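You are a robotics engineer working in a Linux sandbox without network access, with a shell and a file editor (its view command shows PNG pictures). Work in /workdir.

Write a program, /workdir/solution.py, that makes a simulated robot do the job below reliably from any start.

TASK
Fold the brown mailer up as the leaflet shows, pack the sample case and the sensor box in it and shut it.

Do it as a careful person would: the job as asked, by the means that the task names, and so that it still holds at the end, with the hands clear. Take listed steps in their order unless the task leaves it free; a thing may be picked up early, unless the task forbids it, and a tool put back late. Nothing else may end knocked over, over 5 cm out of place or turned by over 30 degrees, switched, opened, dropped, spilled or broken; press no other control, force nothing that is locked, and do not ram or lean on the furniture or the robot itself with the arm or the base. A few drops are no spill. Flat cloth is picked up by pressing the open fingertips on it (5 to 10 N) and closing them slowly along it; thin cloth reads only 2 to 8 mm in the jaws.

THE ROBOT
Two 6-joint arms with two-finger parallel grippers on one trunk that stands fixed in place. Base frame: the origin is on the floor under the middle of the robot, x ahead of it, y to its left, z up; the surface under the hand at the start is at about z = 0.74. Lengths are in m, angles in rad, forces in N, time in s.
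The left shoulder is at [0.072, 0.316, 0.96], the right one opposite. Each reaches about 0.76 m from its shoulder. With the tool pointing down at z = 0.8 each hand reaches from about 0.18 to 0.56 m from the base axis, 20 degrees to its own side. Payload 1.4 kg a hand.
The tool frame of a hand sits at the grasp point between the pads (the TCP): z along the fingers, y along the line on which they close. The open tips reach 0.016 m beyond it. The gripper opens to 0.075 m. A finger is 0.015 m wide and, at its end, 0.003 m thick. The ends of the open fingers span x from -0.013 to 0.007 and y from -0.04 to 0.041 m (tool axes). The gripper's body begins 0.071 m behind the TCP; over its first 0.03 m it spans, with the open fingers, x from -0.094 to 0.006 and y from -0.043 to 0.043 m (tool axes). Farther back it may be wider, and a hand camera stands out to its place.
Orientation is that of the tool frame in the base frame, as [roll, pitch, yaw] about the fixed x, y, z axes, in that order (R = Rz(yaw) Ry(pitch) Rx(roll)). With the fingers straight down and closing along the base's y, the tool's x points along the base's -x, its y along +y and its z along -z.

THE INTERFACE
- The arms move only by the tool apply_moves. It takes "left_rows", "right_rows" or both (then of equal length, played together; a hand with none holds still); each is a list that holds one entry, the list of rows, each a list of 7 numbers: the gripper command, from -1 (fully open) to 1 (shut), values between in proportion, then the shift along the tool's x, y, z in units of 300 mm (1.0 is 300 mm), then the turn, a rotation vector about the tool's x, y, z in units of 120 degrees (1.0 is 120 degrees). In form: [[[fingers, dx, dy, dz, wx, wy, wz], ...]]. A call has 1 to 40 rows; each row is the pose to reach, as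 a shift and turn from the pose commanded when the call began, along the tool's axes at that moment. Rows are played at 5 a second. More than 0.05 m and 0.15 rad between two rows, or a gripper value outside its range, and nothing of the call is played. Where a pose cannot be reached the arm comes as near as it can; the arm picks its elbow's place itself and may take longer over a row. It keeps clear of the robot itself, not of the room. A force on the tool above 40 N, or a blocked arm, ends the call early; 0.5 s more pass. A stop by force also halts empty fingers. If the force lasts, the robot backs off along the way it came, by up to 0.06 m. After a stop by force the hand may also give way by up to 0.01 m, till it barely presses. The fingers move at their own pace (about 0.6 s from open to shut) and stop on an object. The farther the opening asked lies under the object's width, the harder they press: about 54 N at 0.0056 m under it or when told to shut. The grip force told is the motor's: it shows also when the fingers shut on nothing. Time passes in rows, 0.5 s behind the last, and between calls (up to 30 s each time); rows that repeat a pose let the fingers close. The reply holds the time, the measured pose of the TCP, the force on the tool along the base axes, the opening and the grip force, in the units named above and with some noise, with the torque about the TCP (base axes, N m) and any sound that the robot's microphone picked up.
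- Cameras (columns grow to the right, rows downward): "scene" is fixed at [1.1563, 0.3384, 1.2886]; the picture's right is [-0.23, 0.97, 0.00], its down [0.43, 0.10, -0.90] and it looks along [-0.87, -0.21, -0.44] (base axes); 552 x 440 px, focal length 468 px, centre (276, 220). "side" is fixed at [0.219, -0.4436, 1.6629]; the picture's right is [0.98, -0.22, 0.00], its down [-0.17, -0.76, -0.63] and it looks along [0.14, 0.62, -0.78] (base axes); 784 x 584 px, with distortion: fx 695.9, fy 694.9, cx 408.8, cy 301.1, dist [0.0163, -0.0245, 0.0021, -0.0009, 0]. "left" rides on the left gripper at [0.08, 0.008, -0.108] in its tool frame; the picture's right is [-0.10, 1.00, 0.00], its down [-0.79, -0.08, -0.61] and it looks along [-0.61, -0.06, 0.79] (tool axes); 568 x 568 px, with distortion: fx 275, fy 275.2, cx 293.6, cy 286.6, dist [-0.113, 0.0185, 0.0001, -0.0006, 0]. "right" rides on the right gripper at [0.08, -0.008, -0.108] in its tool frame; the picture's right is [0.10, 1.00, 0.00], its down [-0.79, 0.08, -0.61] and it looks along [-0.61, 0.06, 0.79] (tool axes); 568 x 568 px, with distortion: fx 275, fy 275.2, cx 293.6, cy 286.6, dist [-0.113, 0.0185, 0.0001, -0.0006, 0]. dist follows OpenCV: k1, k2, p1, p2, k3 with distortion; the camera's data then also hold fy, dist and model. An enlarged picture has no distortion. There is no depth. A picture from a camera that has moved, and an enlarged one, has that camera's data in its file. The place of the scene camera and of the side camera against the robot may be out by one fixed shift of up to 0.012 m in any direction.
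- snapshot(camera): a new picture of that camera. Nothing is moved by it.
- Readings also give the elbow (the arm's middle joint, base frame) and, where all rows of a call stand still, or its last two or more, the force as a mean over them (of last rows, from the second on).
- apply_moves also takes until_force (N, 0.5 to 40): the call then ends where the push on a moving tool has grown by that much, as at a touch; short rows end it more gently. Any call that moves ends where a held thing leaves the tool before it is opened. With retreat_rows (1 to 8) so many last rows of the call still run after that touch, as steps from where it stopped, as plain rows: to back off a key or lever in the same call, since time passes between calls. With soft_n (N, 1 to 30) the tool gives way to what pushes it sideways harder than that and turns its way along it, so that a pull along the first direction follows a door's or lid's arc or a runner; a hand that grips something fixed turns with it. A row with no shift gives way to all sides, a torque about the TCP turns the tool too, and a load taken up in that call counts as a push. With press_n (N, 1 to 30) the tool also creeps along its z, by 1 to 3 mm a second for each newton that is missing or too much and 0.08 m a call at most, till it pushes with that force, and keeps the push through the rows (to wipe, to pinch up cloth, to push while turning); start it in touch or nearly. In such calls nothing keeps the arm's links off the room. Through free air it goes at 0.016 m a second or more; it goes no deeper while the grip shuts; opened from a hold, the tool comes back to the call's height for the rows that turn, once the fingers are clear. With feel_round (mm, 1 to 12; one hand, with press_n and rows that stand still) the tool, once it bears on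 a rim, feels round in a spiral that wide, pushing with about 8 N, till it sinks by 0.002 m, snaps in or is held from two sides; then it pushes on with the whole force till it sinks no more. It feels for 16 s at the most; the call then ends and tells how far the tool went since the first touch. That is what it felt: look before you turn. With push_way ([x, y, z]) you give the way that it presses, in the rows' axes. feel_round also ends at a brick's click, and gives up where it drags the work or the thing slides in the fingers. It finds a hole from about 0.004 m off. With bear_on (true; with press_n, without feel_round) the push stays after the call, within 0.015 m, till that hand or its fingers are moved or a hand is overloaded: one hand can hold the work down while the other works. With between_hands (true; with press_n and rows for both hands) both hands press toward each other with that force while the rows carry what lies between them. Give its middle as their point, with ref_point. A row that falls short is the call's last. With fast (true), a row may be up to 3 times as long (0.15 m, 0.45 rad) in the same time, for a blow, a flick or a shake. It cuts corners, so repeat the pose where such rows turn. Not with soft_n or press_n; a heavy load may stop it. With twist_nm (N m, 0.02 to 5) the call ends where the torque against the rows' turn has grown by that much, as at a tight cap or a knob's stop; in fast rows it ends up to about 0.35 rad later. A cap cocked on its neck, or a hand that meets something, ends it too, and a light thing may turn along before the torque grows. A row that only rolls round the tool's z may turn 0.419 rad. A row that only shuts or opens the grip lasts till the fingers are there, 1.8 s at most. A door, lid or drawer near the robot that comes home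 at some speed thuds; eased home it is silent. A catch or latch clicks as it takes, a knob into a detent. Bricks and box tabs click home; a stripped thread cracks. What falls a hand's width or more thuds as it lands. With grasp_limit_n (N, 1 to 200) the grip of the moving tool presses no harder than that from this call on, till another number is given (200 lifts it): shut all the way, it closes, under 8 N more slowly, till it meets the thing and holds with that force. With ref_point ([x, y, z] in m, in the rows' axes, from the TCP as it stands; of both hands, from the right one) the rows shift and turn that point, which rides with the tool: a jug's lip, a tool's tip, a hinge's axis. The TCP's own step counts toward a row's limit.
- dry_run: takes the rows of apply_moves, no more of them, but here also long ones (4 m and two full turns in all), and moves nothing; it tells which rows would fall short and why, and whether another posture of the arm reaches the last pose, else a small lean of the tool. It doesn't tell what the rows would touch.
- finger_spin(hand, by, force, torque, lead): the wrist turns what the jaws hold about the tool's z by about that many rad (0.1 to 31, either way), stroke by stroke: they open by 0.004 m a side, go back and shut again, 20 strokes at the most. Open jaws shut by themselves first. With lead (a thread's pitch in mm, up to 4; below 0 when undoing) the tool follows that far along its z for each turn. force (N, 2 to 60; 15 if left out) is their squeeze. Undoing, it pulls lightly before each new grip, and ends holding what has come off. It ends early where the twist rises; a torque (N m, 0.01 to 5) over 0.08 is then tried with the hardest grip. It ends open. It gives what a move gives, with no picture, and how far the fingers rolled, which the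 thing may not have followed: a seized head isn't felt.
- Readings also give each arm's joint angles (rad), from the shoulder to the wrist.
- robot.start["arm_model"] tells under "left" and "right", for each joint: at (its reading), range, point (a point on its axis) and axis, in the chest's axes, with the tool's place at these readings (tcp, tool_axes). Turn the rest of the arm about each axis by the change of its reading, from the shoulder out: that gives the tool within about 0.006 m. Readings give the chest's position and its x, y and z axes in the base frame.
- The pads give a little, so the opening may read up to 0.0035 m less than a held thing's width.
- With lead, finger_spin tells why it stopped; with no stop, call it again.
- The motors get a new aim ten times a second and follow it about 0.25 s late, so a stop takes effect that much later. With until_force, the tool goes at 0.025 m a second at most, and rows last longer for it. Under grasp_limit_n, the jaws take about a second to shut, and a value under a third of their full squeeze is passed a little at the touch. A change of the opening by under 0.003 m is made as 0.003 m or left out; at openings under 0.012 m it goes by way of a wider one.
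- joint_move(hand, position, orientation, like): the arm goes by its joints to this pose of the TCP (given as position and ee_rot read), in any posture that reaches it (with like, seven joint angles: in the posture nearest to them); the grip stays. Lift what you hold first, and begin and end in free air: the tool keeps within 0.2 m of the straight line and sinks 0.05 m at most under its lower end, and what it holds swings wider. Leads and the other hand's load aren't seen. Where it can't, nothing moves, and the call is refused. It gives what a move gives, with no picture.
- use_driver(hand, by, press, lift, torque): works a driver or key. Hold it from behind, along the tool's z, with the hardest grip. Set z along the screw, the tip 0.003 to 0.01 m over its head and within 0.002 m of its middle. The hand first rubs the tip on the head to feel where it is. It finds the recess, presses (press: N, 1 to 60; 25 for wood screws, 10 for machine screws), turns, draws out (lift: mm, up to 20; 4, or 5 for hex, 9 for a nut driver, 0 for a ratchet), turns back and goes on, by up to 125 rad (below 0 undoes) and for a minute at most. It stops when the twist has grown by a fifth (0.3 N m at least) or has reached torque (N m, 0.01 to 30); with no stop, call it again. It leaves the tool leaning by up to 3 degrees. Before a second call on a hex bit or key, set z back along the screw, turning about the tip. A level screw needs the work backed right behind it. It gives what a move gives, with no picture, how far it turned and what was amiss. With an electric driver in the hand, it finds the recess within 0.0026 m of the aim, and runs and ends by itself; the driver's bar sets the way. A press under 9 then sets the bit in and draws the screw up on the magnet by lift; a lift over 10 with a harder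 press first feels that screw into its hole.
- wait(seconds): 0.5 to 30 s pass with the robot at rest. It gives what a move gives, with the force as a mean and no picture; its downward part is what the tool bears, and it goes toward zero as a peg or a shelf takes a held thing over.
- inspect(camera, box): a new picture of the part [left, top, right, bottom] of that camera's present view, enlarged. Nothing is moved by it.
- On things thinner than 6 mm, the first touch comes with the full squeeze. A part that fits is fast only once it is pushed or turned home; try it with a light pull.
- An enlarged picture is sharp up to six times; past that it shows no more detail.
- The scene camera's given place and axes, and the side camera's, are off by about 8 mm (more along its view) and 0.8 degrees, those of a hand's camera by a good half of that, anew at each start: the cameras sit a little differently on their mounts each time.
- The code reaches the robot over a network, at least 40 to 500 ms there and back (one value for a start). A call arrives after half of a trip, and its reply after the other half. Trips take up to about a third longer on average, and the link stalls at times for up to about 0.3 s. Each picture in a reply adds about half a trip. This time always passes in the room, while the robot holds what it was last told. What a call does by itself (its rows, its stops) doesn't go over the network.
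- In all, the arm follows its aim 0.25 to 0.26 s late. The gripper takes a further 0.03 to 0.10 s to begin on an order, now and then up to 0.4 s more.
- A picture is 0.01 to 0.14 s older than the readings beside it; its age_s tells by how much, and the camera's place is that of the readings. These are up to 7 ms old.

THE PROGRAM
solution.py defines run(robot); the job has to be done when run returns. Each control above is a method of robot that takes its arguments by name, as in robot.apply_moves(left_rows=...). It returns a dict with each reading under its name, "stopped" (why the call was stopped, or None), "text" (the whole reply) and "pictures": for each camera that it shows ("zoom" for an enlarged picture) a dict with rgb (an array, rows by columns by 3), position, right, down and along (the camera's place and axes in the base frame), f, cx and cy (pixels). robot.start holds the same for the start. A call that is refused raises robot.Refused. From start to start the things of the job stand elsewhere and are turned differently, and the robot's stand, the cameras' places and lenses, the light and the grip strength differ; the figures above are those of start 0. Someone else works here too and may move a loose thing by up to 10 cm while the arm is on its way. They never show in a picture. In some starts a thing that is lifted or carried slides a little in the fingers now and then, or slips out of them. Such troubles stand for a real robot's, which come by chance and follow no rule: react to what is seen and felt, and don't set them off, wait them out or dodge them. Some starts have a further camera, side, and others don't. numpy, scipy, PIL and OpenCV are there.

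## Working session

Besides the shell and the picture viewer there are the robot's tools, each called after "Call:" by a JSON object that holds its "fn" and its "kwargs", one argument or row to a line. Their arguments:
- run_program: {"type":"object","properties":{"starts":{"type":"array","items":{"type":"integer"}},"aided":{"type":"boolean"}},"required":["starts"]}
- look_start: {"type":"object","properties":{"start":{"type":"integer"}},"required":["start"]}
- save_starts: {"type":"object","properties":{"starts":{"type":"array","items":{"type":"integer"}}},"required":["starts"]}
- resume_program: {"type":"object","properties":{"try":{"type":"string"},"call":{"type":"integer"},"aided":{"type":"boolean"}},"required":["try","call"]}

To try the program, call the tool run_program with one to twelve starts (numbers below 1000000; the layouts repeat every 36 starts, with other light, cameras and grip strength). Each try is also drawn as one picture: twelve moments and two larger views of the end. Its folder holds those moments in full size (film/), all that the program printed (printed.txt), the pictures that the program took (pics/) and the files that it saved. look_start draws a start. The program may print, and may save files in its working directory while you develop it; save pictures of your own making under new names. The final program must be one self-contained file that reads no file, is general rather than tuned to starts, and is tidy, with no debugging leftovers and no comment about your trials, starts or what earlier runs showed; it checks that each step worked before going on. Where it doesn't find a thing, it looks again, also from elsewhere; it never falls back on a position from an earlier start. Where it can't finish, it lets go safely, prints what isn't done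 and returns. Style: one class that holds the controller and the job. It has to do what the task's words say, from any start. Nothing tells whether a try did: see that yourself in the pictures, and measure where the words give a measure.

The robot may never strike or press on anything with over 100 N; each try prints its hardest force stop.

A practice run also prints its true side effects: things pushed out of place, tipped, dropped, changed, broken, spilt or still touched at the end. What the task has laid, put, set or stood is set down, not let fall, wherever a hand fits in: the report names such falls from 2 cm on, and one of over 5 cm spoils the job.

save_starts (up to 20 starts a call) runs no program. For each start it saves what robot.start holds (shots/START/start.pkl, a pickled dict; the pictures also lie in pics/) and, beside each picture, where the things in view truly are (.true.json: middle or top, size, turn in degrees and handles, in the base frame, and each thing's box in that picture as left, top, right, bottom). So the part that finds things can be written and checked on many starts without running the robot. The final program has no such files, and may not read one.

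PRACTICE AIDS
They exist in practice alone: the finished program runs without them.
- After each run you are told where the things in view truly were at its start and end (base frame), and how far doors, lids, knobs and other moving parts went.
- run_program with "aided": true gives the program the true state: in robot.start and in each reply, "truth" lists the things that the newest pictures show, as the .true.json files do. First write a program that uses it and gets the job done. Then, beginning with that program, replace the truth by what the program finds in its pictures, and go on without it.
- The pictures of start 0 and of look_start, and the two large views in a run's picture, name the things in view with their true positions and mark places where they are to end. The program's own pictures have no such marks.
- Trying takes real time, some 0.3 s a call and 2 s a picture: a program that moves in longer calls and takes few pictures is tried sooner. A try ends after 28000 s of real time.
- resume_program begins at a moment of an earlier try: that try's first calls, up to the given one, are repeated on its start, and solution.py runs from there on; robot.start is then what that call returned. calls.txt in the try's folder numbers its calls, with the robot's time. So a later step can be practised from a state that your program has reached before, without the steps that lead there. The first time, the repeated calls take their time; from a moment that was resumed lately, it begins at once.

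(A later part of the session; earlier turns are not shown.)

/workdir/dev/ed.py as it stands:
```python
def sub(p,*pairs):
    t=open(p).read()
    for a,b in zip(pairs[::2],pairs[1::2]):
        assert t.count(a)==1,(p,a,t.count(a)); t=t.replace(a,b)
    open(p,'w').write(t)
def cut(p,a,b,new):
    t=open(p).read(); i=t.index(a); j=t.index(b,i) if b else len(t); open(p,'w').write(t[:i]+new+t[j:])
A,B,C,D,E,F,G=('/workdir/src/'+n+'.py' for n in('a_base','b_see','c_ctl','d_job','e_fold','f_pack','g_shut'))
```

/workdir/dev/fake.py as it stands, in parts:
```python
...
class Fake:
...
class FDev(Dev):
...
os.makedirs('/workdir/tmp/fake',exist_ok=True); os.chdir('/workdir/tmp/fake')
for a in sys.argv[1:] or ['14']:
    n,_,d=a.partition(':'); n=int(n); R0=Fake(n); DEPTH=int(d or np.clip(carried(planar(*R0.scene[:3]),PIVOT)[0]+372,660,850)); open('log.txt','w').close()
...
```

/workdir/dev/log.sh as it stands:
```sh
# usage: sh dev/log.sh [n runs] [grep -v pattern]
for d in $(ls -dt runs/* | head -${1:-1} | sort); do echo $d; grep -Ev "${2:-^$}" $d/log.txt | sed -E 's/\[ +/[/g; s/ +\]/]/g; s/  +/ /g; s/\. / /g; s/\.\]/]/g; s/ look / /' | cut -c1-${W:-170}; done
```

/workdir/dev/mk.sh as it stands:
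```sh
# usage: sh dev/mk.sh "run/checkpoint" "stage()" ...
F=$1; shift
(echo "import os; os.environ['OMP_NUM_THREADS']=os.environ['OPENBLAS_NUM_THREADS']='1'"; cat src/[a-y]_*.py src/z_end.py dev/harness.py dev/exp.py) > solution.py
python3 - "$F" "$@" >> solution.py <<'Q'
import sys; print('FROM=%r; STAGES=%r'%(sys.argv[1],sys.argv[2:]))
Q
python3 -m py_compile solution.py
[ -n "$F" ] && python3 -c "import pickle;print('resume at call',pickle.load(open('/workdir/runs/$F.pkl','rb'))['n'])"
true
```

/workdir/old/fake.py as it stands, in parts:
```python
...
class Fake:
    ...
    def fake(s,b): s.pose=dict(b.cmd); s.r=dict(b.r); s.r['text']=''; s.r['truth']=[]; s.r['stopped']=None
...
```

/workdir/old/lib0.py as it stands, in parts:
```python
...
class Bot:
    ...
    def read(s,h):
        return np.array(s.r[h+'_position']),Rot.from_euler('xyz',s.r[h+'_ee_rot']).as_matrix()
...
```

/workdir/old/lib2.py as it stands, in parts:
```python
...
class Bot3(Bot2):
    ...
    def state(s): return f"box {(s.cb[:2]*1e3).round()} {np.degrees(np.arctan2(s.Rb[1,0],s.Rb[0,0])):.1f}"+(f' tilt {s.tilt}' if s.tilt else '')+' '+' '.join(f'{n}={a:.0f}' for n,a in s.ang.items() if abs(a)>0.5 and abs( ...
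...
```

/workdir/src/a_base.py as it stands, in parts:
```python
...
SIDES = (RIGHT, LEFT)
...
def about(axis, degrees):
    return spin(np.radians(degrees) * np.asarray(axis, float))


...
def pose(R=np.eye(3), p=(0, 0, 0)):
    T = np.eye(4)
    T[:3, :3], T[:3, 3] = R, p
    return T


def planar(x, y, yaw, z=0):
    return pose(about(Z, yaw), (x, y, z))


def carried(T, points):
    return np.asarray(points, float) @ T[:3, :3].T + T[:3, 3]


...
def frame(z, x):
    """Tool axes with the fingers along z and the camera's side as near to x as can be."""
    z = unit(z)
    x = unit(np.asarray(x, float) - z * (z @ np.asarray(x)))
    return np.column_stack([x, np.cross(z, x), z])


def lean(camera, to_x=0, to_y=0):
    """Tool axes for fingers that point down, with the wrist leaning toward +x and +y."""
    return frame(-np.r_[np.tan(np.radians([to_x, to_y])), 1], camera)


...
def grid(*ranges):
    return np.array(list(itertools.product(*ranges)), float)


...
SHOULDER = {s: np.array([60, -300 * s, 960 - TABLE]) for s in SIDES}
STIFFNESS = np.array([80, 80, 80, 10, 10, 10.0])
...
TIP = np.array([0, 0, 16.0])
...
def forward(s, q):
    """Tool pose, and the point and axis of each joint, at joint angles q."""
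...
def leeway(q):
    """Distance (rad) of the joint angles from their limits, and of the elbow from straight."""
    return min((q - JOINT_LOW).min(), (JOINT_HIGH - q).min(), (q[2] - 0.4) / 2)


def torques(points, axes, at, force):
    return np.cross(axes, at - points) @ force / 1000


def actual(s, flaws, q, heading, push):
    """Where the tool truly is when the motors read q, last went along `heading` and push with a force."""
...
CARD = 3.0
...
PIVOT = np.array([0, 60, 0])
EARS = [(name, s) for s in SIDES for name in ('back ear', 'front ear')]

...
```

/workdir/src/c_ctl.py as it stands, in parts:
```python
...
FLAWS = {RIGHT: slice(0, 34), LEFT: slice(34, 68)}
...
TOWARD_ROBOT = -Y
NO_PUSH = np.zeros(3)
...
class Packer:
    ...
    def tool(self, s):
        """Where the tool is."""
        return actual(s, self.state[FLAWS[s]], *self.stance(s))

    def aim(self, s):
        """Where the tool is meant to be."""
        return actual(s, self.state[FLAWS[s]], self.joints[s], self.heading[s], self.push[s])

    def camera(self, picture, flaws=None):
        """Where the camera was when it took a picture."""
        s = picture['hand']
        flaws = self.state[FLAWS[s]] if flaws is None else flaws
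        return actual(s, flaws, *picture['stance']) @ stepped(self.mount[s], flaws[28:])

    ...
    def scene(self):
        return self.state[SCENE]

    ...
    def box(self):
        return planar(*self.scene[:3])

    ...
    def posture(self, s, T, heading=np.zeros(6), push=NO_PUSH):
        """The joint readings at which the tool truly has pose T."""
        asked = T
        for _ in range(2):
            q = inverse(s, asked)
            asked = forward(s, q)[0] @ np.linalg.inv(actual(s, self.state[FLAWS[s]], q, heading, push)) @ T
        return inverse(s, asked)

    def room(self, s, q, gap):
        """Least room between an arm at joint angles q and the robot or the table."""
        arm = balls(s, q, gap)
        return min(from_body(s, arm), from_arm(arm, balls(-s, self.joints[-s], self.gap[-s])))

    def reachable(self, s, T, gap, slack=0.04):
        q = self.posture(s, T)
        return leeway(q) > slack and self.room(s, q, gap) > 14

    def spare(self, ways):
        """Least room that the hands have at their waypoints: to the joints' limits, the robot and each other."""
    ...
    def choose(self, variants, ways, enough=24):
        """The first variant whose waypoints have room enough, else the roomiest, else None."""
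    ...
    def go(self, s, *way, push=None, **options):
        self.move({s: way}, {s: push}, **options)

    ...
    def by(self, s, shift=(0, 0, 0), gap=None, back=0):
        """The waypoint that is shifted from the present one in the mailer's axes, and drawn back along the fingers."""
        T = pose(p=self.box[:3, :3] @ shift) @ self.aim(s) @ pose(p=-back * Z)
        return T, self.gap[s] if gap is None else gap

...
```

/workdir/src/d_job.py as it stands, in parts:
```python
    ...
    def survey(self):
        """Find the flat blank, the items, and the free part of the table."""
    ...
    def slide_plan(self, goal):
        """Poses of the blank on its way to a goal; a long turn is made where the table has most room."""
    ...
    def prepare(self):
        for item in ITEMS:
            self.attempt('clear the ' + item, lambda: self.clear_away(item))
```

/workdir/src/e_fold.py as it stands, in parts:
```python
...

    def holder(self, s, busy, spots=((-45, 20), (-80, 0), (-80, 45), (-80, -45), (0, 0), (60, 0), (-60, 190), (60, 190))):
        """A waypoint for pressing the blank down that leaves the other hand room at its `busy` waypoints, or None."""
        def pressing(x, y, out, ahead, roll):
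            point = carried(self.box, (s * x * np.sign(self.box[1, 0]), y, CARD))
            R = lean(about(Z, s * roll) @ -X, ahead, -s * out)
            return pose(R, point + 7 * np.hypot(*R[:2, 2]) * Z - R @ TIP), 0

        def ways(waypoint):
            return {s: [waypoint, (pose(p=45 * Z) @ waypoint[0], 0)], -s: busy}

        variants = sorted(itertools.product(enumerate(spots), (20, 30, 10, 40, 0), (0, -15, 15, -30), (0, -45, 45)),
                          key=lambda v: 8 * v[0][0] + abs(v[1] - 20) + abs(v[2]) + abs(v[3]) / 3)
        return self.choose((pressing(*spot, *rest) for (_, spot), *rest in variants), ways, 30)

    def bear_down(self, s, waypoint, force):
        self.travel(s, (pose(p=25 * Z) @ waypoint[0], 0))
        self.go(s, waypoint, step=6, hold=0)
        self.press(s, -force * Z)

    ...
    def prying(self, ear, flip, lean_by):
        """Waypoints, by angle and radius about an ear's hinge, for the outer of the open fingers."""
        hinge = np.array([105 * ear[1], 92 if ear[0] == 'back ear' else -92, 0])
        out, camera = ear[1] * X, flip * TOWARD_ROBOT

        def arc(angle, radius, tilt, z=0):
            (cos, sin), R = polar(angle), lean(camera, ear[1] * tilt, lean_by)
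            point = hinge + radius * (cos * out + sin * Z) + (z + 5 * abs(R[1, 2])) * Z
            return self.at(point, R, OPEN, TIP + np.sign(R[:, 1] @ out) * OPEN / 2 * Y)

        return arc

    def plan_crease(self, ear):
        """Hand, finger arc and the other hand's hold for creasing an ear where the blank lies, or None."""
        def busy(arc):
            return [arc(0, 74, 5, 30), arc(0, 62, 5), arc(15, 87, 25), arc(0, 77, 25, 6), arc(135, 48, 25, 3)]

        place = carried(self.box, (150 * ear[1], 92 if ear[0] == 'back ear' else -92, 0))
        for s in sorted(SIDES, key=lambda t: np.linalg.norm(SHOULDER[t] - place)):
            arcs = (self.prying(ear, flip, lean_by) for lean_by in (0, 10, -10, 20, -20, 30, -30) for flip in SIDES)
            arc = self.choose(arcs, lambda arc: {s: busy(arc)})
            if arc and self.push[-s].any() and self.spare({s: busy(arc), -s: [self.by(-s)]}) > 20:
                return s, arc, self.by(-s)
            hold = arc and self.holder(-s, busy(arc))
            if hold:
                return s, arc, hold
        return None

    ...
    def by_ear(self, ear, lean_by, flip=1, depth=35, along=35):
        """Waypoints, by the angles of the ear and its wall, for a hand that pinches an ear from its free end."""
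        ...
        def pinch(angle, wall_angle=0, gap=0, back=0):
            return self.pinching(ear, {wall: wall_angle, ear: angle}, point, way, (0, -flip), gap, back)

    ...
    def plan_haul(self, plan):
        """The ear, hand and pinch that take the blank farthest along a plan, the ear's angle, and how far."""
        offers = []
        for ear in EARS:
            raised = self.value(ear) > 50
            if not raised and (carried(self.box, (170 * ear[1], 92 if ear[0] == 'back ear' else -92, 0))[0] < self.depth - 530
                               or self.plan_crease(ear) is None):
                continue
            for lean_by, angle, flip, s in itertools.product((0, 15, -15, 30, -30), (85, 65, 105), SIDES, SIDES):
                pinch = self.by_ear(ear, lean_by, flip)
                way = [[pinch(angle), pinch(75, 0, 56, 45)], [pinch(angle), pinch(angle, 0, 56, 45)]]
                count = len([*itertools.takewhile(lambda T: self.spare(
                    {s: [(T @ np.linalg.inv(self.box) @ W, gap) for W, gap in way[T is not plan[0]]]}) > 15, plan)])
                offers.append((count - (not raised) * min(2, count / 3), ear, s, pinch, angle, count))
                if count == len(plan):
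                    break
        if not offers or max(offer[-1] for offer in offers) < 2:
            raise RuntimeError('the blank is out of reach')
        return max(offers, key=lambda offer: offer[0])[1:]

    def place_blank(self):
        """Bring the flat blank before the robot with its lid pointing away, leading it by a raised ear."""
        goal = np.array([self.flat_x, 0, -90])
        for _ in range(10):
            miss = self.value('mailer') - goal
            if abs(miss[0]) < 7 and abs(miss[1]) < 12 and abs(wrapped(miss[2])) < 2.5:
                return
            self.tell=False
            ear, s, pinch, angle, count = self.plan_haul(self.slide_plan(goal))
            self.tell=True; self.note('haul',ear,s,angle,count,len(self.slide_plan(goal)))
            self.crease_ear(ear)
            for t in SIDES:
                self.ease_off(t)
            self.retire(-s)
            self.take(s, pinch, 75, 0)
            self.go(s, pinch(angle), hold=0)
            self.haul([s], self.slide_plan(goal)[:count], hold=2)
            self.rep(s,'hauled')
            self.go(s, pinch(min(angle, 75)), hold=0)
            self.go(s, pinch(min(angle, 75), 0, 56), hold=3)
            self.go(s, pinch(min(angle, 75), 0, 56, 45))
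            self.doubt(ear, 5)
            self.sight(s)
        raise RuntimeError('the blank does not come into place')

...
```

```bash
cd /workdir; cat src/b_see.py; cat src/z_end.py
```

```text
# ---------------------------------------------------------------- seeing

def project(picture, points):
    """Pixels of points given in the camera's frame; what lies behind or far aside falls outside the picture."""
    xy = points[..., :2] / np.maximum(points[..., 2:], 1e-3)
    x, y = xy[..., 0], xy[..., 1]
    k1, k2, p1, p2, _ = picture.get('dist', [0] * 5)
    r2 = np.minimum(x * x + y * y, 4)
    scale = 1 + r2 * (k1 + r2 * k2) + 2 * (p1 * y + p2 * x)
    return np.stack([picture['f'] * (x * scale + p2 * r2) + picture['cx'],
                     picture.get('fy', picture['f']) * (y * scale + p1 * r2) + picture['cy']], -1)


def mounted(picture):
    """The camera's pose as the motors read it."""
    return pose(frame(picture['along'], picture['right']), 1000 * np.array(picture['position']) - TABLE * Z)


def pixels(picture, camera, points):
    return project(picture, (points - camera[:3, 3]) @ camera[:3, :3])


def sample(image, uv, border=0):
    uv = np.clip(uv, -99, 9999).astype('f4').reshape(len(uv), -1, 2), uv.shape[:-1]
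    values = cv2.remap(image, uv[0], None, cv2.INTER_LINEAR, borderValue=border)
    return values.reshape(uv[1] + image.shape[2:])


def develop(picture, camera, arms, grey):
    """Add to a picture what is read from it: colours, where it shows card, and where no arm hides the view."""
    picture['light'] = cv2.GaussianBlur(picture['rgb'].astype('f4'), (0, 0), 0.7) + 40
    smooth = cv2.GaussianBlur(picture['light'], (0, 0), 1.0)
    picture['tint'] = tint = np.log(smooth[..., [0, 1]] / smooth[..., [1, 2]]) - grey
    picture['card'] = np.clip((tint.sum(2) - 0.1) / 0.08, 0, 1) * (tint.min(2) > 0.02).astype('f4')
    rows, columns = (size // 3 for size in tint.shape[:2])
    lens = np.array([[picture['f'], 0, picture['cx']], [0, picture['fy'], picture['cy']], [0, 0, 1]])
    uv = (grid(range(rows), range(columns))[:, None, ::-1] + 0.5) * tint.shape[0] / rows - 0.5
    xy = cv2.undistortPoints(uv, lens, np.array(picture['dist'], float))[:, 0]
    sights, radii = (arms[:, :3] - camera[:3, 3]) @ camera[:3, :3], arms[:, 3] * 1.1 + 3.5
    tangents = (sights ** 2).sum(1) - radii ** 2
    hidden = unit(np.c_[xy, np.ones(len(xy))]) @ sights[tangents > 0].T > np.sqrt(tangents[tangents > 0])
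    picture['clear'] = cv2.resize(1 - hidden.any(1).reshape(rows, columns).astype('f4'), tint.shape[1::-1])


def cast(poses, eye, points):
    """For rays from the eye through points: the share of the way to the first face hit, and that face's normal."""
    normals = PLANES[..., :3] @ poses[:, :3, :3].transpose(0, 2, 1)
    height = ((eye - poses[:, None, :3, 3]) * normals).sum(2) + PLANES[..., 3]
    rate = (normals.astype('f4') @ (points - eye).T.astype('f4')) + np.float32(1e-9)
    share = -height.astype('f4')[..., None] / rate
    enter = np.where(rate < 0, share, 0)
    first = enter.max(1)
    first[(first >= np.where(rate > 0, share, np.inf).min(1)) | (first <= 0)] = 99
    body, ray = first.argmin(0), np.arange(len(points))
    return first[body, ray], normals[body, enter[body, :, ray].argmax(1)], body


def edge_points(edges, poses, shift=0):
    T = poses[edges[:, 0].astype(int)]
    return np.einsum('nij,nj->ni', T[:, :3, :3], edges[:, 1:4] + shift) + T[:, :3, 3]


def visible(picture, camera, scene):
    """The edge points that should show: their rows, pixels, normals, weights, and on which side no card lies."""
    poses, eye = placed(scene), camera[:3, 3]
    points = edge_points(EDGES, poses)
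    keep = sample(picture['clear'], pixels(picture, camera, points)) > 0.99
    edges, points = EDGES[keep], points[keep]
    keep = (1 - cast(poses, eye, points)[0]) * np.linalg.norm(points - eye, axis=1) < 1.0
    edges, points = edges[keep], points[keep]
    uv = pixels(picture, camera, points)
    way, across = edge_points(edges, poses, edges[:, 4:7]) - points, edge_points(edges, poses, edges[:, 7:] * Z) - points
    along = pixels(picture, camera, points + way) - uv
    normal = unit(along + 1e-9) @ [[0, 1], [-1, 0]]
    aside = unit(np.cross(points - eye, way))
    aside *= 4 / ((pixels(picture, camera, points + aside) - uv) * normal).sum(1)[:, None]
    (near, face, body), (far, other, second) = cast(poses, eye, points - aside), cast(poses, eye, points + aside)
    rise = ((near[:, None] * (points - aside - eye) - far[:, None] * (points + aside - eye)) * face).sum(1)
    differ = ((face * other).sum(1) < 0.93) | (abs(rise) > 5) | (np.maximum(near, far) == 99)
    band = abs(((pixels(picture, camera, points + across) - uv) * normal).sum(1))
    keep = differ & (np.minimum(near, far) < 99) & ((((points - eye) * across).sum(1) > 0) | (band > 4))
    bare = ((far == 99) | (second >= len(PANELS))) * 1 - ((near == 99) | (body >= len(PANELS)))
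    weight = np.minimum(np.linalg.norm(along, axis=1) / 1.5, 1.5)
    return edges[keep], uv[keep], normal[keep], weight[keep], bare[keep]


def steps_across(picture, edges, uv, normal, bare, reach):
    """Strength and exact offset of the brightness steps along each edge point's normal."""
    offsets = np.arange(-reach - 5, reach + 6)
    line = uv[:, None] + offsets[:, None] * normal[:, None]
    along = (normal @ [[0, 2], [-2, 0]])[:, None]
    light = sum(sample(picture['light'], line + k * along, (40,) * 3) for k in (-1, 0, 1))
    card, clear = sample(picture['card'], line), sample(picture['clear'], line)
    step = np.linalg.norm((light[:, 2:] - light[:, :-2]) / (light[:, 2:] + light[:, :-2]), axis=2)
    before, here, after = step[:, 3:-5], step[:, 4:-4], step[:, 5:-3]
    strength = np.maximum(here - 0.02, 0) / (here + 0.04) * ((here >= before) & (here > after))
    strength *= np.minimum(clear[:, 2:-8], clear[:, 8:-2]) > 0.99
    low, high, bare = card[:, :-10], card[:, 10:], bare[:, None]
    inside, outside = np.where(bare > 0, low, high), np.where(bare > 0, high, low)
    fits = np.where(bare, np.maximum(inside, card[:, 5:-5]) * (1 - 0.6 * outside), 0.8 * np.maximum(low, high))
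    strength *= np.where(edges[:, :1] < len(PANELS), fits, 1)
    exact = offsets[5:-5] + np.clip((before - after) / (2 * (before + after - 2 * here) - 1e-9), -0.5, 0.5)
    return strength.astype('f4'), exact.astype('f4')


def align(slope, weight, strength, exact, starts, blurs, spent):
    """Pull many starts onto the steps found, coarse to fine; slope is pixels per unit of spread."""
    reach, rows, size = strength.shape[1] // 2, np.arange(len(slope)), slope.shape[1]
    squares = (slope[:, :, None] * slope[:, None]).reshape(len(slope), -1).astype('f4')

    def blurred(table, blur):
        return cv2.GaussianBlur(table, (0, 1), blur, borderType=cv2.BORDER_CONSTANT) * blur * 2.507

    def cells(z):
        return rows, np.clip(np.rint(z @ slope.T).astype(int) + reach, 0, 2 * reach)

    z = starts
    for blur in blurs:
        mass = blurred(strength, blur) + 1e-6
        goal, trust = blurred(strength * exact, blur) / mass, weight[:, None] * mass / (mass + 0.3) / (1 + blur ** 2)
        for _ in range(2):
            at = cells(z)
            information = (trust[at].astype('f4') @ squares).reshape(-1, size, size) + np.eye(size)
            z = np.linalg.solve(information, ((trust[at] * goal[at]) @ slope - spent)[..., None])[..., 0]
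    return z, np.minimum(mass[cells(z)], 0.8), information


def fit(picture, camera, scene, doubt):
    """Fit the scene's edges to a picture.

    The unknowns are a step of the camera and a change of the scene, with covariance `doubt`.
    Gives a score, the change, its covariance, and for each body how much of it showed and how well.
    """
    root, rng = np.linalg.cholesky(doubt), np.random.default_rng(0)
    z = np.zeros(len(doubt))
    for tries, blurs in ((96, (6, 3, 1.5)), (32, (3, 1.5)), (1, (1.5, 1.1))):
        change = root @ z
        edges, uv, normal, weight, bare = visible(picture, stepped(camera, change[:6]), scene + change[6:])
        if len(edges) < 20:
            return -1e3, 0 * z, doubt, np.zeros(len(BODIES)), np.zeros(len(BODIES))
        points, slope = edge_points(edges, placed(scene + change[6:])), []
        for k, nudge in enumerate(np.diag(np.sqrt(np.diag(doubt)) * 1e-2)):
            moved = edge_points(edges, placed(scene + (change + nudge)[6:])) if k >= 6 else points
            shifted = pixels(picture, stepped(camera, (change + nudge)[:6]), moved)
            slope.append(((shifted - uv) * normal).sum(1) / nudge[k])
        slope = np.transpose(slope) @ root
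        reach = int(np.clip(3 * np.percentile(np.linalg.norm(slope, axis=1), 95), 10, 70)) if tries > 1 else 8
        strength, exact = steps_across(picture, edges, uv, normal, bare, reach)
        starts = rng.normal(size=(tries, len(z))) * np.linspace(0, 1.5, tries)[:, None]
        if tries < 96:
            starts *= rng.random(starts.shape) < 0.15
        step, match, information = align(slope, weight, strength, exact, starts, blurs, z)
        score = (match - 0.25) @ weight - 0.5 * ((z + step) ** 2).sum(1)
        best = score.argmax()
        z = z + step[best]
    body = edges[:, 0].astype(int)
    shown = np.bincount(body, weight, len(BODIES))
    quality = np.bincount(body, weight * (match[0] > 0.25), len(BODIES)) / np.maximum(shown, 1e-6)
    return score[0], root @ z, root @ np.linalg.solve(information[0], root.T), shown, quality


def colours(picture, camera):
    """Add maps (0 to 1) of the colours that the items have, bright ones judged against the table."""
    red_green, green_blue = picture['tint'].transpose(2, 0, 1)
    light, card = picture['light'].mean(2), picture['card']
    spots = pixels(picture, camera, grid(range(300, 660, 15), range(-380, 460, 15), [0]))
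    bare = sample(light, spots)[(sample(picture['clear'], spots) > 0.99) & (sample(card, spots) < 0.1)]
    bright = np.clip((light / (np.median(bare) if len(bare) > 20 else 120) - 1.3) / 0.15, 0, 1)
    maps = {'white': bright * (1 - card) * (red_green + green_blue > -0.15),
            'blue': (-red_green - green_blue - 0.15) / 0.1, 'red': (red_green - np.maximum(green_blue, 0) - 0.15) / 0.1,
            'green': (np.minimum(-red_green, 2 * green_blue + 0.03) - 0.03) / 0.05}
    picture.update({name: np.clip(image, 0, 1).astype('f4') for name, image in maps.items()})


def shade(views, colour, points):
    """How much of a colour the views show at the points, and how many views show each."""
    found = seen = 0
    for picture, camera in views:
        uv = pixels(picture, camera, points)
        clear = sample(picture['clear'], uv)
        found, seen = found + clear * sample(picture[colour], uv), seen + clear
    return found, seen


TABLE_CELLS = grid(range(100, 900, 8), range(-720, 720, 8), [0]).reshape(100, 180, 3)


def table_cell(points):
    return (points[..., 1::-1] - TABLE_CELLS[0, 0, 1::-1]) / 8


def table_map(views, blank_pose):
    """For each cell, how far it lies inside the free table top; the blank and small things do not count."""
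    (white, seen), (card, _) = (shade(views, colour, TABLE_CELLS) for colour in ('white', 'card'))
    covered = np.zeros(seen.shape, 'u1')
    cv2.fillConvexPoly(covered, cv2.convexHull(np.rint(table_cell(carried(blank_pose, OUTLINE))).astype('i4')), 1)
    card = card * (1 - cv2.dilate(covered, np.ones((9, 9), 'u1')))
    beyond = cv2.morphologyEx((white + card > 0.4 * seen - 0.01).astype('u1'), cv2.MORPH_CLOSE, np.ones((3, 3), 'u1'))
    _, labels, stats, _ = cv2.connectedComponentsWithStats(beyond)
    beyond &= stats[labels, cv2.CC_STAT_AREA] > 220
    return 8 * cv2.distanceTransform(1 - beyond, cv2.DIST_L2, 5)


def marks(thing, scene):
    """Points of a thing with the colour they should show (weight above 0) or should not."""
    if thing == 'sample case':
        rim = np.vstack([grid((-54, 0, 54), (-22, 22), [15]), grid((-54, 0, 54), (-14, 14), [15])])
        return [(rim, 'blue', 0.6), (grid((15, 30, 45), (-12, 12), [19]), 'red', 0.4)]
    if thing == 'sensor box':
        ring = np.vstack([grid((-40, 0, 40), (-48, 48), [0]), grid((-76, 76), (-20, 20), [0])])
        return [(grid(range(-44, 45, 22), (-19, -8, 3), [20]), 'white', 0.7),
                (grid(range(-44, 45, 22), (13, 19), [20]), 'green', 0.5), (ring, 'white', -0.7)]
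    if thing == 'blank':
        points = grid(range(-270, 271, 36), range(-160, 360, 36), [CARD / 2])
        off = np.array([from_things(np.r_[point, 0][None], placed(0 * scene))[:len(PANELS)].min() for point in points])
        return [(points[off <= 0], 'card', 1), (points[(off > 15) & (off < 60)], 'card', -1)]
    angles = {name: scene[SLOT[name]] for name in HINGES}
    points = []
    for name, (_, _, _, outline) in PANELS.items():
        corners = cv2.convexHull(np.array(outline, 'f4'))[:, 0]
        corners = corners - 7 * unit(corners - corners.mean(0))
        points.extend(carried(folded(name, angles), np.c_[corners, np.full(len(corners), CARD / 2)]))
    return [(np.array(points), 'card', 1)]


def hunt(views, marked, middle, spread, table=None):
    """The x, y and yaw within `spread` of `middle` at which the marks fit the views best, and how well."""
    def score(places):
        cos, sin = polar(places[:, 2:])
        total = 0 if table is None else np.minimum(sample(table, table_cell(places[:, :2])) / 20 - 1, 0)
        for points, colour, weight in marked:
            x, y, z = points.T
            world = np.stack([places[:, :1] + cos * x - sin * y, places[:, 1:2] + sin * x + cos * y, z + 0 * cos], -1)
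            found, seen = shade(views, colour, world.astype('f4'))
            total = total + weight * ((found + 0.03) / (seen + 0.1)).mean(1)
        return total

    rng = np.random.default_rng(0)
    places = middle + rng.uniform(-1, 1, (8000, 3)) * spread
    for size in (16, 9, 5, 2.5):
        best = places[np.argsort(-score(places))[:int(6 * size)]]
        places = np.vstack([best, np.repeat(best, 25, 0) + rng.normal(size=(25 * len(best), 3)) * [size, size, size / 2]])
    scores = score(places)
    return places[scores.argmax()], scores.max()


def apex(picture, uv):
    """Pixel of the fingertip that is expected near uv, if it stands out against card."""
    left, top = np.rint(uv).astype(int) - 32
    window = cv2.resize(picture['rgb'][top:top + 76, left:left + 64, 0], None, fx=4, fy=4, interpolation=cv2.INTER_CUBIC)
    dark, light = np.percentile(window, [3, 75])
    count, labels = cv2.connectedComponents((window < (dark + light) / 2).astype('u1'))
    if light - dark < 70 or not labels[-1].any():
        return None
    finger = labels == np.bincount(labels[-1])[1:].argmax() + 1
    first = np.argmax(finger.sum(1) > 6)
    widths = finger[first:first + 48].sum(1) / 4
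    if first == 0 or len(widths) < 48 or not (5 < widths[16] < 12 and 12 < widths[47] < 22):
        return None
    return np.array([left + (np.nonzero(finger[first:first + 8])[1].mean() + 0.5) / 4 - 0.5, top + first / 4 - 0.5])



def run(robot):
    Packer(robot).work()
```

```bash
cd /workdir; python3 - <<'E'
exec(open('dev/ed.py').read())
sub(C,'''    def room(self, s, q, gap):''','''    def strained(self, s, waypoint, push):
        """The waypoint at which the motors must aim for the hand to push with a force at the given one."""
        q = self.posture(s, waypoint[0])
        T, points, axes = forward(s, q)
        q = q + torques(points, axes, T[:3, 3], push) / STIFFNESS
        return actual(s, self.state[FLAWS[s]], q, np.zeros(6), NO_PUSH), waypoint[1]

    def room(self, s, q, gap):''')
sub(E,"return {s: [waypoint, (pose(p=45 * Z) @ waypoint[0], 0)], -s: busy}","return {s: [(pose(p=45 * Z) @ waypoint[0], 0), waypoint, self.strained(s, waypoint, -28 * Z)], -s: busy}",
'''            self.go(s, pinch(min(angle, 75)), hold=0)
            self.go(s, pinch(min(angle, 75), 0, 56), hold=3)
            self.go(s, pinch(min(angle, 75), 0, 56, 45))
''','''            self.go(s, pinch(angle, 0, 56), hold=3)
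            self.go(s, pinch(angle, 0, 56, 45))
''')
E
sh dev/mk.sh "" "survey()" "prepare()" "place_blank()" "crease_ears()"; N=900 python3 dev/fake.py 8:848 23:704 35:660
```

```text
-- 8:848 depth 848 clock 290 calls 150
48 depth 856.0
52 park [400. 540. 180.] 71.13 32.0
63 park [ 460. -390.   30.] 77.25 37.5
70 haul ('front ear', 1) -1 105 14 29
97 haul ('front ear', 1) -1 105 17 17
125 TIGHT ['right'] {'limit': 1}

-- 23:704 depth 704 clock 246 calls 131
49 depth 712.0
53 park [ 460. -375.   30.] 66.61 52.5
60 haul ('front ear', -1) -1 85 22 22

-- 35:660 depth 660 clock 253 calls 140
48 depth 664.0
52 park [460. 360.   0.] 67.0 140.0
63 park [ 280. -375.   30.] 65.99 52.5
70 haul ('back ear', 1) 1 85 4 4
```

```bash
cd /workdir; sh dev/mk.sh "062_start23/prepare" "place_blank()" "crease_ears()"
```

```text
resume at call 46
```

Call:
{"fn": "resume_program", "kwargs": {
  "try": "062_start23",
  "call": 46,
  "aided": true
}}

```text
start 23: the program ran to its end; ended at 174 s after 24 calls; force stops 0; side effects: mailer lid is still touched; picture: runs/067_start23/film.png
truly, at the start (base frame, m): brown mailer middle [0.358, 0.316, 0.741], turned 154.0 degrees; sample case middle [0.289, 0.573, 0.749], turned -20.0 degrees; brown mailer inside top [0.357, 0.312, 0.743], turned 154.0 degrees; sensor box middle [0.484, -0.257, 0.75], turned 41.0 degrees; brown mailer right back ear middle [0.194, 0.286, 0.741], turned to 0.0 degrees (shut 90.0, open 0.0); brown mailer right outer wall middle [0.231, 0.377, 0.741], turned to -0.0 degrees (shut 90.0, open 0.0); brown mailer back wall middle [0.315, 0.226, 0.741], turned to -0.0 degrees (shut 90.0, open 0.0); brown mailer right wall top middle [0.199, 0.392, 0.741], turned to -0.0 degrees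 (shut 90.0, open 0.0); brown mailer right inner wall middle [0.167, 0.408, 0.741], turned to -0.0 degrees (shut 90.0, open 0.0); brown mailer right lid wing middle [0.163, 0.19, 0.741], turned to 0.0 degrees (shut 90.0, open 0.0); brown mailer right front ear middle [0.279, 0.462, 0.741], turned to -0.0 degrees (shut 90.0, open 0.0); brown mailer lid middle [0.273, 0.139, 0.741], turned to -0.0 degrees (shut 90.0, open 0.0); brown mailer front wall middle [0.401, 0.405, 0.741], turned to 0.0 degrees (shut 90.0, open 0.0); brown mailer left back ear middle [0.438, 0.169, 0.741], turned to 0.0 degrees (shut 90.0, open 0.0); brown mailer left outer wall middle [0.485, 0.255, 0.741], turned to 0.0 degrees (shut 90.0, open 0.0); brown mailer tuck flap middle [0.233, 0.054, 0.741], turned to -0.0 degrees (shut 90.0, open 0.0)
truly, at the end (base frame, m): brown mailer middle [0.28, 0.312, 0.742], turned 175.0 degrees; sample case middle [0.289, 0.573, 0.749], turned -20.0 degrees; brown mailer inside top [0.28, 0.308, 0.743], turned 175.0 degrees; sensor box middle [0.448, -0.374, 0.75], turned 30.0 degrees; brown mailer left lid wing middle [0.383, 0.104, 0.742], turned to 0.1 degrees (shut 90.0, open 0.0); brown mailer lid middle [0.263, 0.116, 0.741], turned to 0.0 degrees (shut 90.0, open 0.0); brown mailer tuck flap middle [0.254, 0.023, 0.742], turned to 0.0 degrees (shut 90.0, open 0.0); brown mailer back wall middle [0.271, 0.213, 0.742], turned to -0.0 degrees (shut 90.0, open 0.0); brown mailer left back ear middle [0.406, 0.203, 0.742], turned to 0.0 degrees (shut 90.0, open 0.0); brown mailer left front ear middle [0.423, 0.398, 0.742], turned to 0.0 degrees (shut 90.0, open 0.0); brown mailer left wall top middle [0.456, 0.297, 0.742], turned to -0.0 degrees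 (shut 90.0, open 0.0); brown mailer left inner wall middle [0.491, 0.293, 0.742], turned to 0.0 degrees (shut 90.0, open 0.0); brown mailer left outer wall middle [0.42, 0.3, 0.742], turned to 0.0 degrees (shut 90.0, open 0.0); brown mailer right back ear middle [0.137, 0.227, 0.742], turned to 0.0 degrees (shut 90.0, open 0.0); brown mailer front wall middle [0.289, 0.411, 0.742], turned to 0.0 degrees (shut 90.0, open 0.0); brown mailer right outer wall middle [0.14, 0.325, 0.741], turned to -0.2 degrees (shut 90.0, open 0.0)
truly, parts that move: brown mailer right back ear turns from 90 (shut) to 0 (open) degrees: 0 at the start, 0 to 0 on the way, 0 at the end; brown mailer right outer wall turns from 90 (shut) to 0 (open) degrees: -0 at the start, -0.2 to -0 on the way, -0.2 at the end; brown mailer back wall turns from 90 (shut) to 0 (open) degrees: -0 at the start, -0 to -0 on the way, -0 at the end; brown mailer right wall top turns from 90 (shut) to 0 (open) degrees: -0 at the start, -0 to -0 on the way, -0 at the end; brown mailer right inner wall turns from 90 (shut) to 0 (open) degrees: -0 at the start, -0 to -0 on the way, -0 at the end; brown mailer right lid wing turns from 90 (shut) to 0 (open) degrees: 0 at the start, 0 to 0 on the way, 0 at the end; brown mailer right front ear turns from 90 (shut) to 0 (open) degrees: -0 at the start, -0 to -0 on the way, -0 at the end; brown mailer lid turns from 90 (shut) to 0 (open) degrees: -0 at the start, -0 to -0 on the way, 0 at the end
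   ~~~~~~~~~~~~~~~^^^^^
  File "solution.py", line 1246, in crease_ear
    self.sight(s, {}, {ear: 30}, {ear: 5})
    ~~~~~~~~~~^^^^^^^^^^^^^^^^^^^^^^^^^^^^
  File "solution.py", line 968, in sight
    raise RuntimeError('the mailer is not where it was')
RuntimeError: the mailer is not where it was
```

```bash
cd /workdir; sh dev/log.sh 1
```

```text
runs/067_start23
46 == place_blank()
46 haul ('front ear', -1) -1 85 22 22
49 r 0.89 d[-1.6 -1.4 -0] box[361.6 312.6 155] e[3.6 -3.4 1] sampl[292.8 566.1 -16.6](0.8)e[3.8 -6.9 3.4]
54 l 0.94 d[-2.3 -2.3 -0.1] box[360.3 312.9 154.5] e[2.3 -3.1 0.5]
56 edge l err [12.6 -1.7 4.3] gap 75.0 true box[347 317 157]
57 pried l err [42.7 3.5 -8.2] gap 75.0 true box[324 318 163]
59 swept l err [0.4 -1 2.2] gap 75.0 true box[324 318 163]
61 l 0.97 d[-46.7 14.4 -0.1] box[326.3 317.3 163.4] e[2.3 -0.7 0.4] lfe=3(1.0) sampl[292.4 566.5 -18.6](0.6)e[3.4 -6.5 1.4]
63 l 0.89 d[1.1 -0.7 -0] box[327.7 316.5 163.2] e[3.7 -1.5 0.2]
65 edge l err [19.4 2.8 3] gap 75.0 true box[308 317 168] lfe:0
66 pried l err [60.8 8.4 -10.4] gap 75.0 true box[280 312 175] lfe:-0
68 swept l err [1.2 1.1 1.7] gap 75.0 true box[280 312 175] lfe:0
70 l 0.33 d[0 0 0] box[327.7 316.5 163.2] e[47.7 4.5 -11.8] lfe=66!0(-)
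70 Traceback (most recent call last):
 File "solution.py", line 1411, in run
 b.note('==',st); eval('b.'+st); b.save(''.join(c for c in st if c.isalnum() or c in '-_'))
 ~~~~^^^^^^^^^
 File "<string>", line 1, in <module>
 File "solution.py", line 1309, in place_blank
 self.crease_ear(ear)
 ~~~~~~~~~~~~~~~^^^^^
 File "solution.py", line 1246, in crease_ear
 self.sight(s, {}, {ear: 30}, {ear: 5})
 ~~~~~~~~~~^^^^^^^^^^^^^^^^^^^^^^^^^^^^
 File "solution.py", line 968, in sight
 raise RuntimeError('the mailer is not where it was')
RuntimeError: the mailer is not where it was
```

View /workdir/runs/067_start23/film.png

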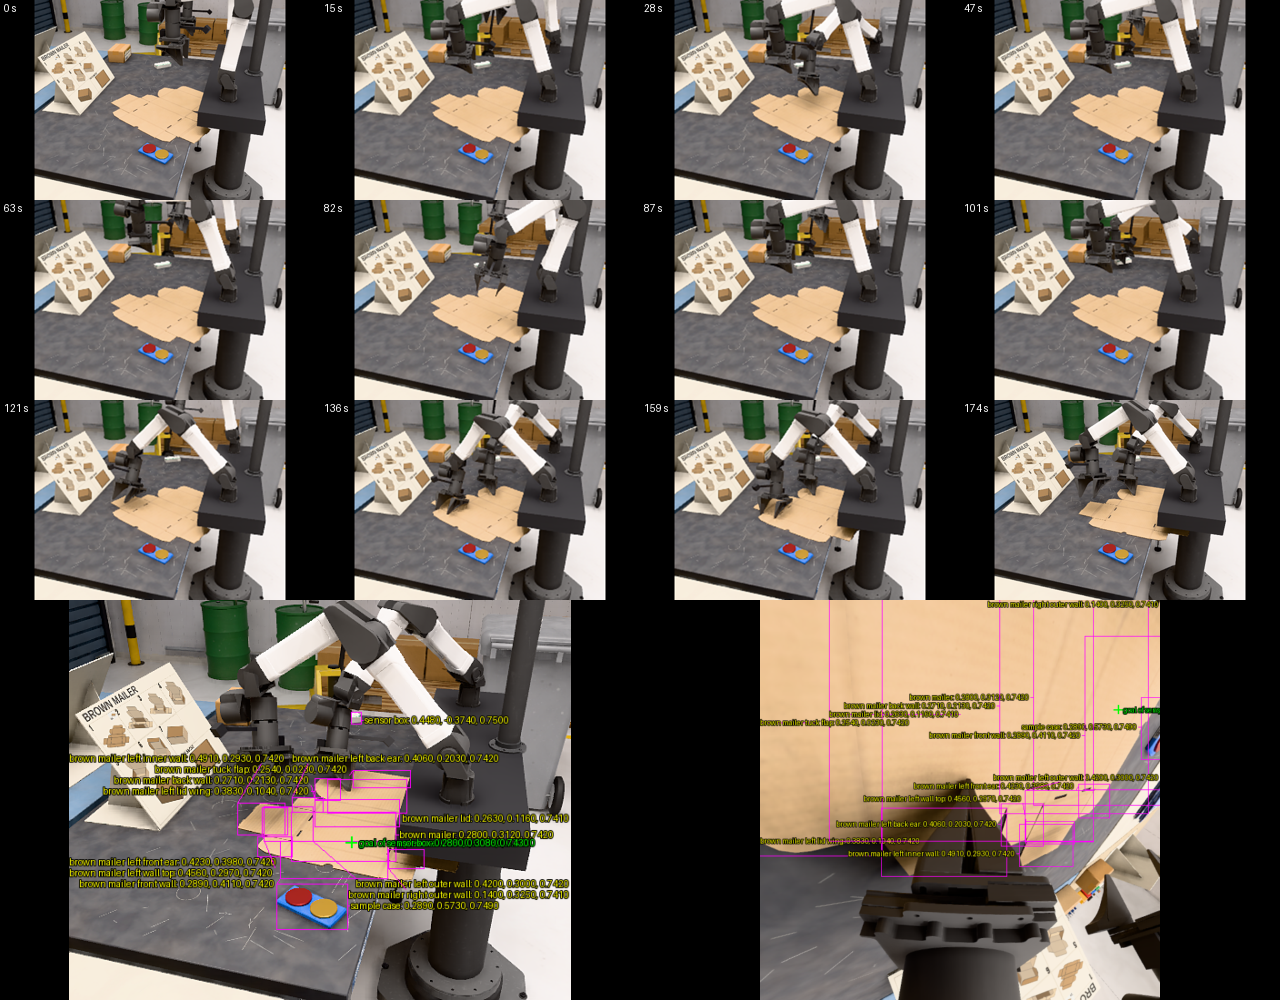

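```bash
cd /workdir; ls runs/067_start23 runs/067_start23/film; sed -n 47,72p runs/067_start23/calls.txt | cut -c1-200
```

```text
runs/067_start23:
calls.txt
film
film.png
log.txt
looks
pics
printed.txt
solution.py

runs/067_start23/film:
00_0s.png
01_15s.png
02_28s.png
03_47s.png
04_63s.png
05_82s.png
06_87s.png
07_101s.png
08_121s.png
09_136s.png
10_159s.png
11_174s.png
47 120.8 s apply_moves
48 124.8 s apply_moves
49 125.0 s snapshot
50 126.5 s apply_moves
51 128.2 s apply_moves
52 130.3 s apply_moves
53 132.2 s apply_moves
54 132.3 s snapshot
55 136.4 s apply_moves
56 137.9 s apply_moves
57 140.0 s apply_moves
58 141.3 s apply_moves
59 148.6 s apply_moves
60 151.8 s apply_moves
61 152.1 s snapshot
62 154.4 s apply_moves
63 154.8 s snapshot
64 158.8 s apply_moves
65 160.4 s apply_moves
66 162.5 s apply_moves
67 164.0 s apply_moves
68 170.8 s apply_moves
69 173.7 s apply_moves
70 173.9 s snapshot
```

```bash
cd /workdir; python3 - <<'E'
exec(open('dev/ed.py').read())
cut(E,"    def holder(","        def ways(waypoint)",'''    def holder(self, s, busy, line=0):
        """A waypoint for pressing the blank down near a line y = const, with room for the other hand, or None."""
        def pressing(x, y, out, ahead, roll):
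            R = lean(about(Z, s * roll) @ -X, ahead, -s * out)
            return pose(R, carried(self.box, (x, y, CARD)) + 7 * np.hypot(*R[:2, 2]) * Z - R @ TIP), 0

''')
cut(E,"        variants = sorted(itertools.product(enumerate(spots)","    def bear_down",'''        spots = np.vstack([grid((-80, -45, 0, 45, 80), (-98, -45, 0, 45, 98, 165)), grid((-140, 140), (-40, 0, 40))])
        usual = np.array([-45 * s * np.sign(-self.box[1, 0]) * -1, 0])
        spots = [(x, y, np.linalg.norm(usual - (x, y))) for x, y in spots if abs(y - line) < 95 and self.reachable(
            s, pressing(x, y, 20, 0, 0)[0], 0, -0.25)]
        variants = sorted(itertools.product(spots, (20, 30, 10, 40, 0), (0, -15, 15, -30), (0, -45, 45)),
                          key=lambda v: v[0][2] / 4 + abs(v[1] - 20) + abs(v[2]) + abs(v[3]) / 3)
        return self.choose((pressing(x, y, *rest) for (x, y, _), *rest in variants), ways, 30)

''')
sub(E,"usual = np.array([-45 * s * np.sign(-self.box[1, 0]) * -1, 0])","usual = -45 * s * self.box[1, :2]",
'''[(x, y, np.linalg.norm(usual - (x, y))) for x, y in spots if abs(y - line) < 95 and self.reachable(
            s, pressing(x, y, 20, 0, 0)[0], 0, -0.25)]''','''[(x, y, np.linalg.norm(usual - (x, y))) for x, y in spots if abs(y - line) < 95
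                 and leeway(self.posture(s, pressing(x, y, 20, 0, 0)[0])) > -0.25]''',
'''        place = carried(self.box, (150 * ear[1], 92 if ear[0] == 'back ear' else -92, 0))
        for s in sorted(SIDES, key=lambda t: np.linalg.norm(SHOULDER[t] - place)):''','''        for s in sorted(SIDES, key=lambda t: np.linalg.norm(SHOULDER[t] - carried(self.box, EARS[ear]))):''',
'''            if arc and self.push[-s].any() and self.spare({s: busy(arc), -s: [self.by(-s)]}) > 20:''',
'''            held = self.push[-s].any() and abs(self.fingertip(-s)[1] - EARS[ear][1]) < 102
            if arc and held and self.spare({s: busy(arc), -s: [self.by(-s)]}) > 20:''',
"self.holder(-s, busy(arc))","self.holder(-s, busy(arc), EARS[ear][1])",
"hinge = np.array([105 * ear[1], 92 if ear[0] == 'back ear' else -92, 0])\n        out, camera = ear[1] * X, flip * TOWARD_ROBOT","out, camera = ear[1] * X, flip * TOWARD_ROBOT",
"point = hinge + radius * (cos * out + sin * Z)","point = EARS[ear] + radius * (cos * out + sin * Z)",
"""(carried(self.box, (170 * ear[1], 92 if ear[0] == 'back ear' else -92, 0))[0] < self.depth - 530
                               or self.plan_crease(ear) is None):""","""(carried(self.box, EARS[ear] + 65 * ear[1] * X)[0] < self.depth - 530
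                               or self.plan_crease(ear) is None):""",
"carried(self.box, EARS[ear]))):","carried(self.box, EARS[ear] + 45 * ear[1] * X))):")
sub(A,"EARS = [(name, s) for s in SIDES for name in ('back ear', 'front ear')]","EARS = {(name, s): np.array([105 * s, y, 0]) for s in SIDES for name, y in (('back ear', 92), ('front ear', -92))}")
sub(C,'''    def camera(self, picture''','''    def fingertip(self, s):
        """Where the point between the fingertips is, in the mailer's frame."""
        return carried(np.linalg.inv(self.box) @ self.tool(s), TIP)

    def lag(self, s):
        """How far the fingertips are from where they are meant to be, in the mailer's axes."""
        return self.fingertip(s) - carried(np.linalg.inv(self.box) @ self.aim(s), TIP)

    def camera(self, picture''')
E
grep -n "usual" src/e_fold.py; sh dev/mk.sh "" "survey()" "prepare()" "place_blank()"; (N=500 python3 dev/fake.py 8:848 23:704 35:660 1 3 4 24 25 27 32 34 | grep -v "park\|[0-9] depth [0-9.]*$" | grep .)
```

```text
14:        usual = -45 * s * self.box[1, :2]
15:        spots = [(x, y, np.linalg.norm(usual - (x, y))) for x, y in spots if abs(y - line) < 95
-- 8:848 depth 848 clock 201 calls 107
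70 haul ('front ear', 1) -1 105 14 29
97 haul ('front ear', 1) -1 105 17 17
-- 23:704 depth 704 clock 217 calls 114
60 haul ('front ear', 1) -1 105 10 22
87 haul ('back ear', 1) -1 105 13 13
-- 35:660 depth 660 clock 168 calls 97
70 haul ('back ear', 1) 1 85 4 4
-- 1 depth 757 clock 150 calls 87
59 haul ('front ear', -1) 1 85 20 20
-- 3 depth 747 clock 157 calls 87
59 haul ('front ear', -1) 1 85 21 21
-- 4 depth 850 clock 141 calls 75
48 haul ('back ear', 1) 1 65 14 14
-- 24 depth 714 clock 169 calls 88
60 haul ('front ear', -1) 1 85 20 20
-- 25 depth 777 clock 98 calls 59
59 Traceback (most recent call last):
  File "/workdir/dev/fake.py", line 45, in <module>
    for st in STAGES: b.note('==',st); eval('b.'+st)
                                       ~~~~^^^^^^^^^
  File "<string>", line 1, in <module>
  File "solution.py", line 1317, in place_blank
  File "solution.py", line 1306, in plan_haul
RuntimeError: the blank is out of reach
-- 27 depth 850 clock 177 calls 97
70 haul ('back ear', -1) 1 105 17 28
97 Traceback (most recent call last):
  File "/workdir/dev/fake.py", line 45, in <module>
    for st in STAGES: b.note('==',st); eval('b.'+st)
                                       ~~~~^^^^^^^^^
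  File "<string>", line 1, in <module>
  File "solution.py", line 1317, in place_blank
  File "solution.py", line 1306, in plan_haul
RuntimeError: the blank is out of reach
-- 32 depth 826 clock 143 calls 76
48 haul ('back ear', -1) 1 105 22 22
-- 34 depth 747 clock 107 calls 60
60 Traceback (most recent call last):
  File "/workdir/dev/fake.py", line 45, in <module>
    for st in STAGES: b.note('==',st); eval('b.'+st)
                                       ~~~~^^^^^^^^^
  File "<string>", line 1, in <module>
  File "solution.py", line 1317, in place_blank
  File "solution.py", line 1306, in plan_haul
RuntimeError: the blank is out of reach
```

```bash
cd /workdir; cat > tmp/t1.py <<'E'
import sys; a=sys.argv[1:]; sys.argv=sys.argv[:1]
src=open('/workdir/dev/fake.py').read(); exec(src[:src.index("for a in sys.argv")])
for n in a:
    n=int(n); R0=Fake(n); DEPTH=int(np.clip(carried(planar(*R0.scene[:3]),PIVOT)[0]+372,660,850)); b=FDev(R0); b.survey(); b.prepare(); b.tell=False
    print(n,R0.scene[:3],'depth',b.depth)
    plan=b.slide_plan((b.flat_x,0,-90))
    for ear in EARS:
        p=carried(b.box,EARS[ear]+65*ear[1]*X); pc=b.plan_crease(ear); arcs=[]
        for s in SIDES:
            busy=lambda arc:[arc(0, 74, 5, 30), arc(0, 62, 5), arc(15, 87, 25), arc(0, 77, 25, 6), arc(135, 48, 25, 3)]
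            arcs.append(round(max(b.spare({s:busy(b.prying(ear,f,l))}) for l in (0, 10, -10, 20, -20, 30, -30) for f in SIDES)))
        best={s:0 for s in SIDES}
        for lean_by, angle, flip, s in itertools.product((0, 15, -15, 30, -30), (85, 65, 105), SIDES, SIDES):
                pinch = b.by_ear(ear, lean_by, flip)
                way = [[pinch(angle), pinch(75, 0, 56, 45)], [pinch(angle), pinch(angle, 0, 56, 45)]]
                count = len([*itertools.takewhile(lambda T: b.spare({s: [(T @ np.linalg.inv(b.box) @ W, gap) for W, gap in way[T is not plan[0]]]}) > 15, plan)])
                best[s]=max(best[s],count)
        print('  ',ear,p[:2],'arc R,L',arcs,'plan',pc and pc[0],'haul',best,len(plan))
E
python3 tmp/t1.py 25 27 34 23
```

```text
25 [393.  61. -12.] depth 784.0
   ('back ear', 1) [578.4 115.6] arc R,L [-24, -24] plan None haul {1: 0, -1: 0} 14
   ('front ear', 1) [540.2 -64.3] arc R,L [-14, -24] plan None haul {1: 11, -1: 0} 14
   ('back ear', -1) [245.8 186.3] arc R,L [8, 27] plan -1 haul {1: 14, -1: 14} 14
   ('front ear', -1) [207.6   6.4] arc R,L [0, -1] plan None haul {1: 14, -1: 10} 14
27 [539.  43.  94.] depth 856.0
   ('back ear', 1) [435.4 206.2] arc R,L [-24, 163] plan -1 haul {1: 0, -1: 12} 28
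   ('front ear', 1) [618.9 219. ] arc R,L [-24, 93] plan -1 haul {1: 0, -1: 12} 28
   ('back ear', -1) [ 459.1 -133. ] arc R,L [155, -19] plan 1 haul {1: 17, -1: 0} 28
   ('front ear', -1) [ 642.6 -120.2] arc R,L [-24, -24] plan None haul {1: 2, -1: 0} 28
34 [ 372.  141. -177.] depth 752.0
   ('back ear', 1) [207.   40.2] arc R,L [-2, -25] plan None haul {1: 10, -1: 15} 15
   ('front ear', 1) [197.4 224. ] arc R,L [-9, -4] plan None haul {1: 0, -1: 5} 15
   ('back ear', -1) [546.6  58. ] arc R,L [-11, -24] plan None haul {1: 0, -1: 15} 15
   ('front ear', -1) [537.  241.8] arc R,L [-24, -84] plan None haul {1: 0, -1: 13} 15
23 [358. 316. 154.] depth 712.0
   ('back ear', 1) [164.9 307.8] arc R,L [-42, -18] plan None haul {1: 0, -1: 0} 22
   ('front ear', 1) [245.5 473.2] arc R,L [-24, 42] plan -1 haul {1: 0, -1: 10} 22
   ('back ear', -1) [470.5 158.8] arc R,L [-24, -2] plan None haul {1: 14, -1: 22} 22
   ('front ear', -1) [551.1 324.2] arc R,L [-24, 46] plan None haul {1: 0, -1: 22} 22
```

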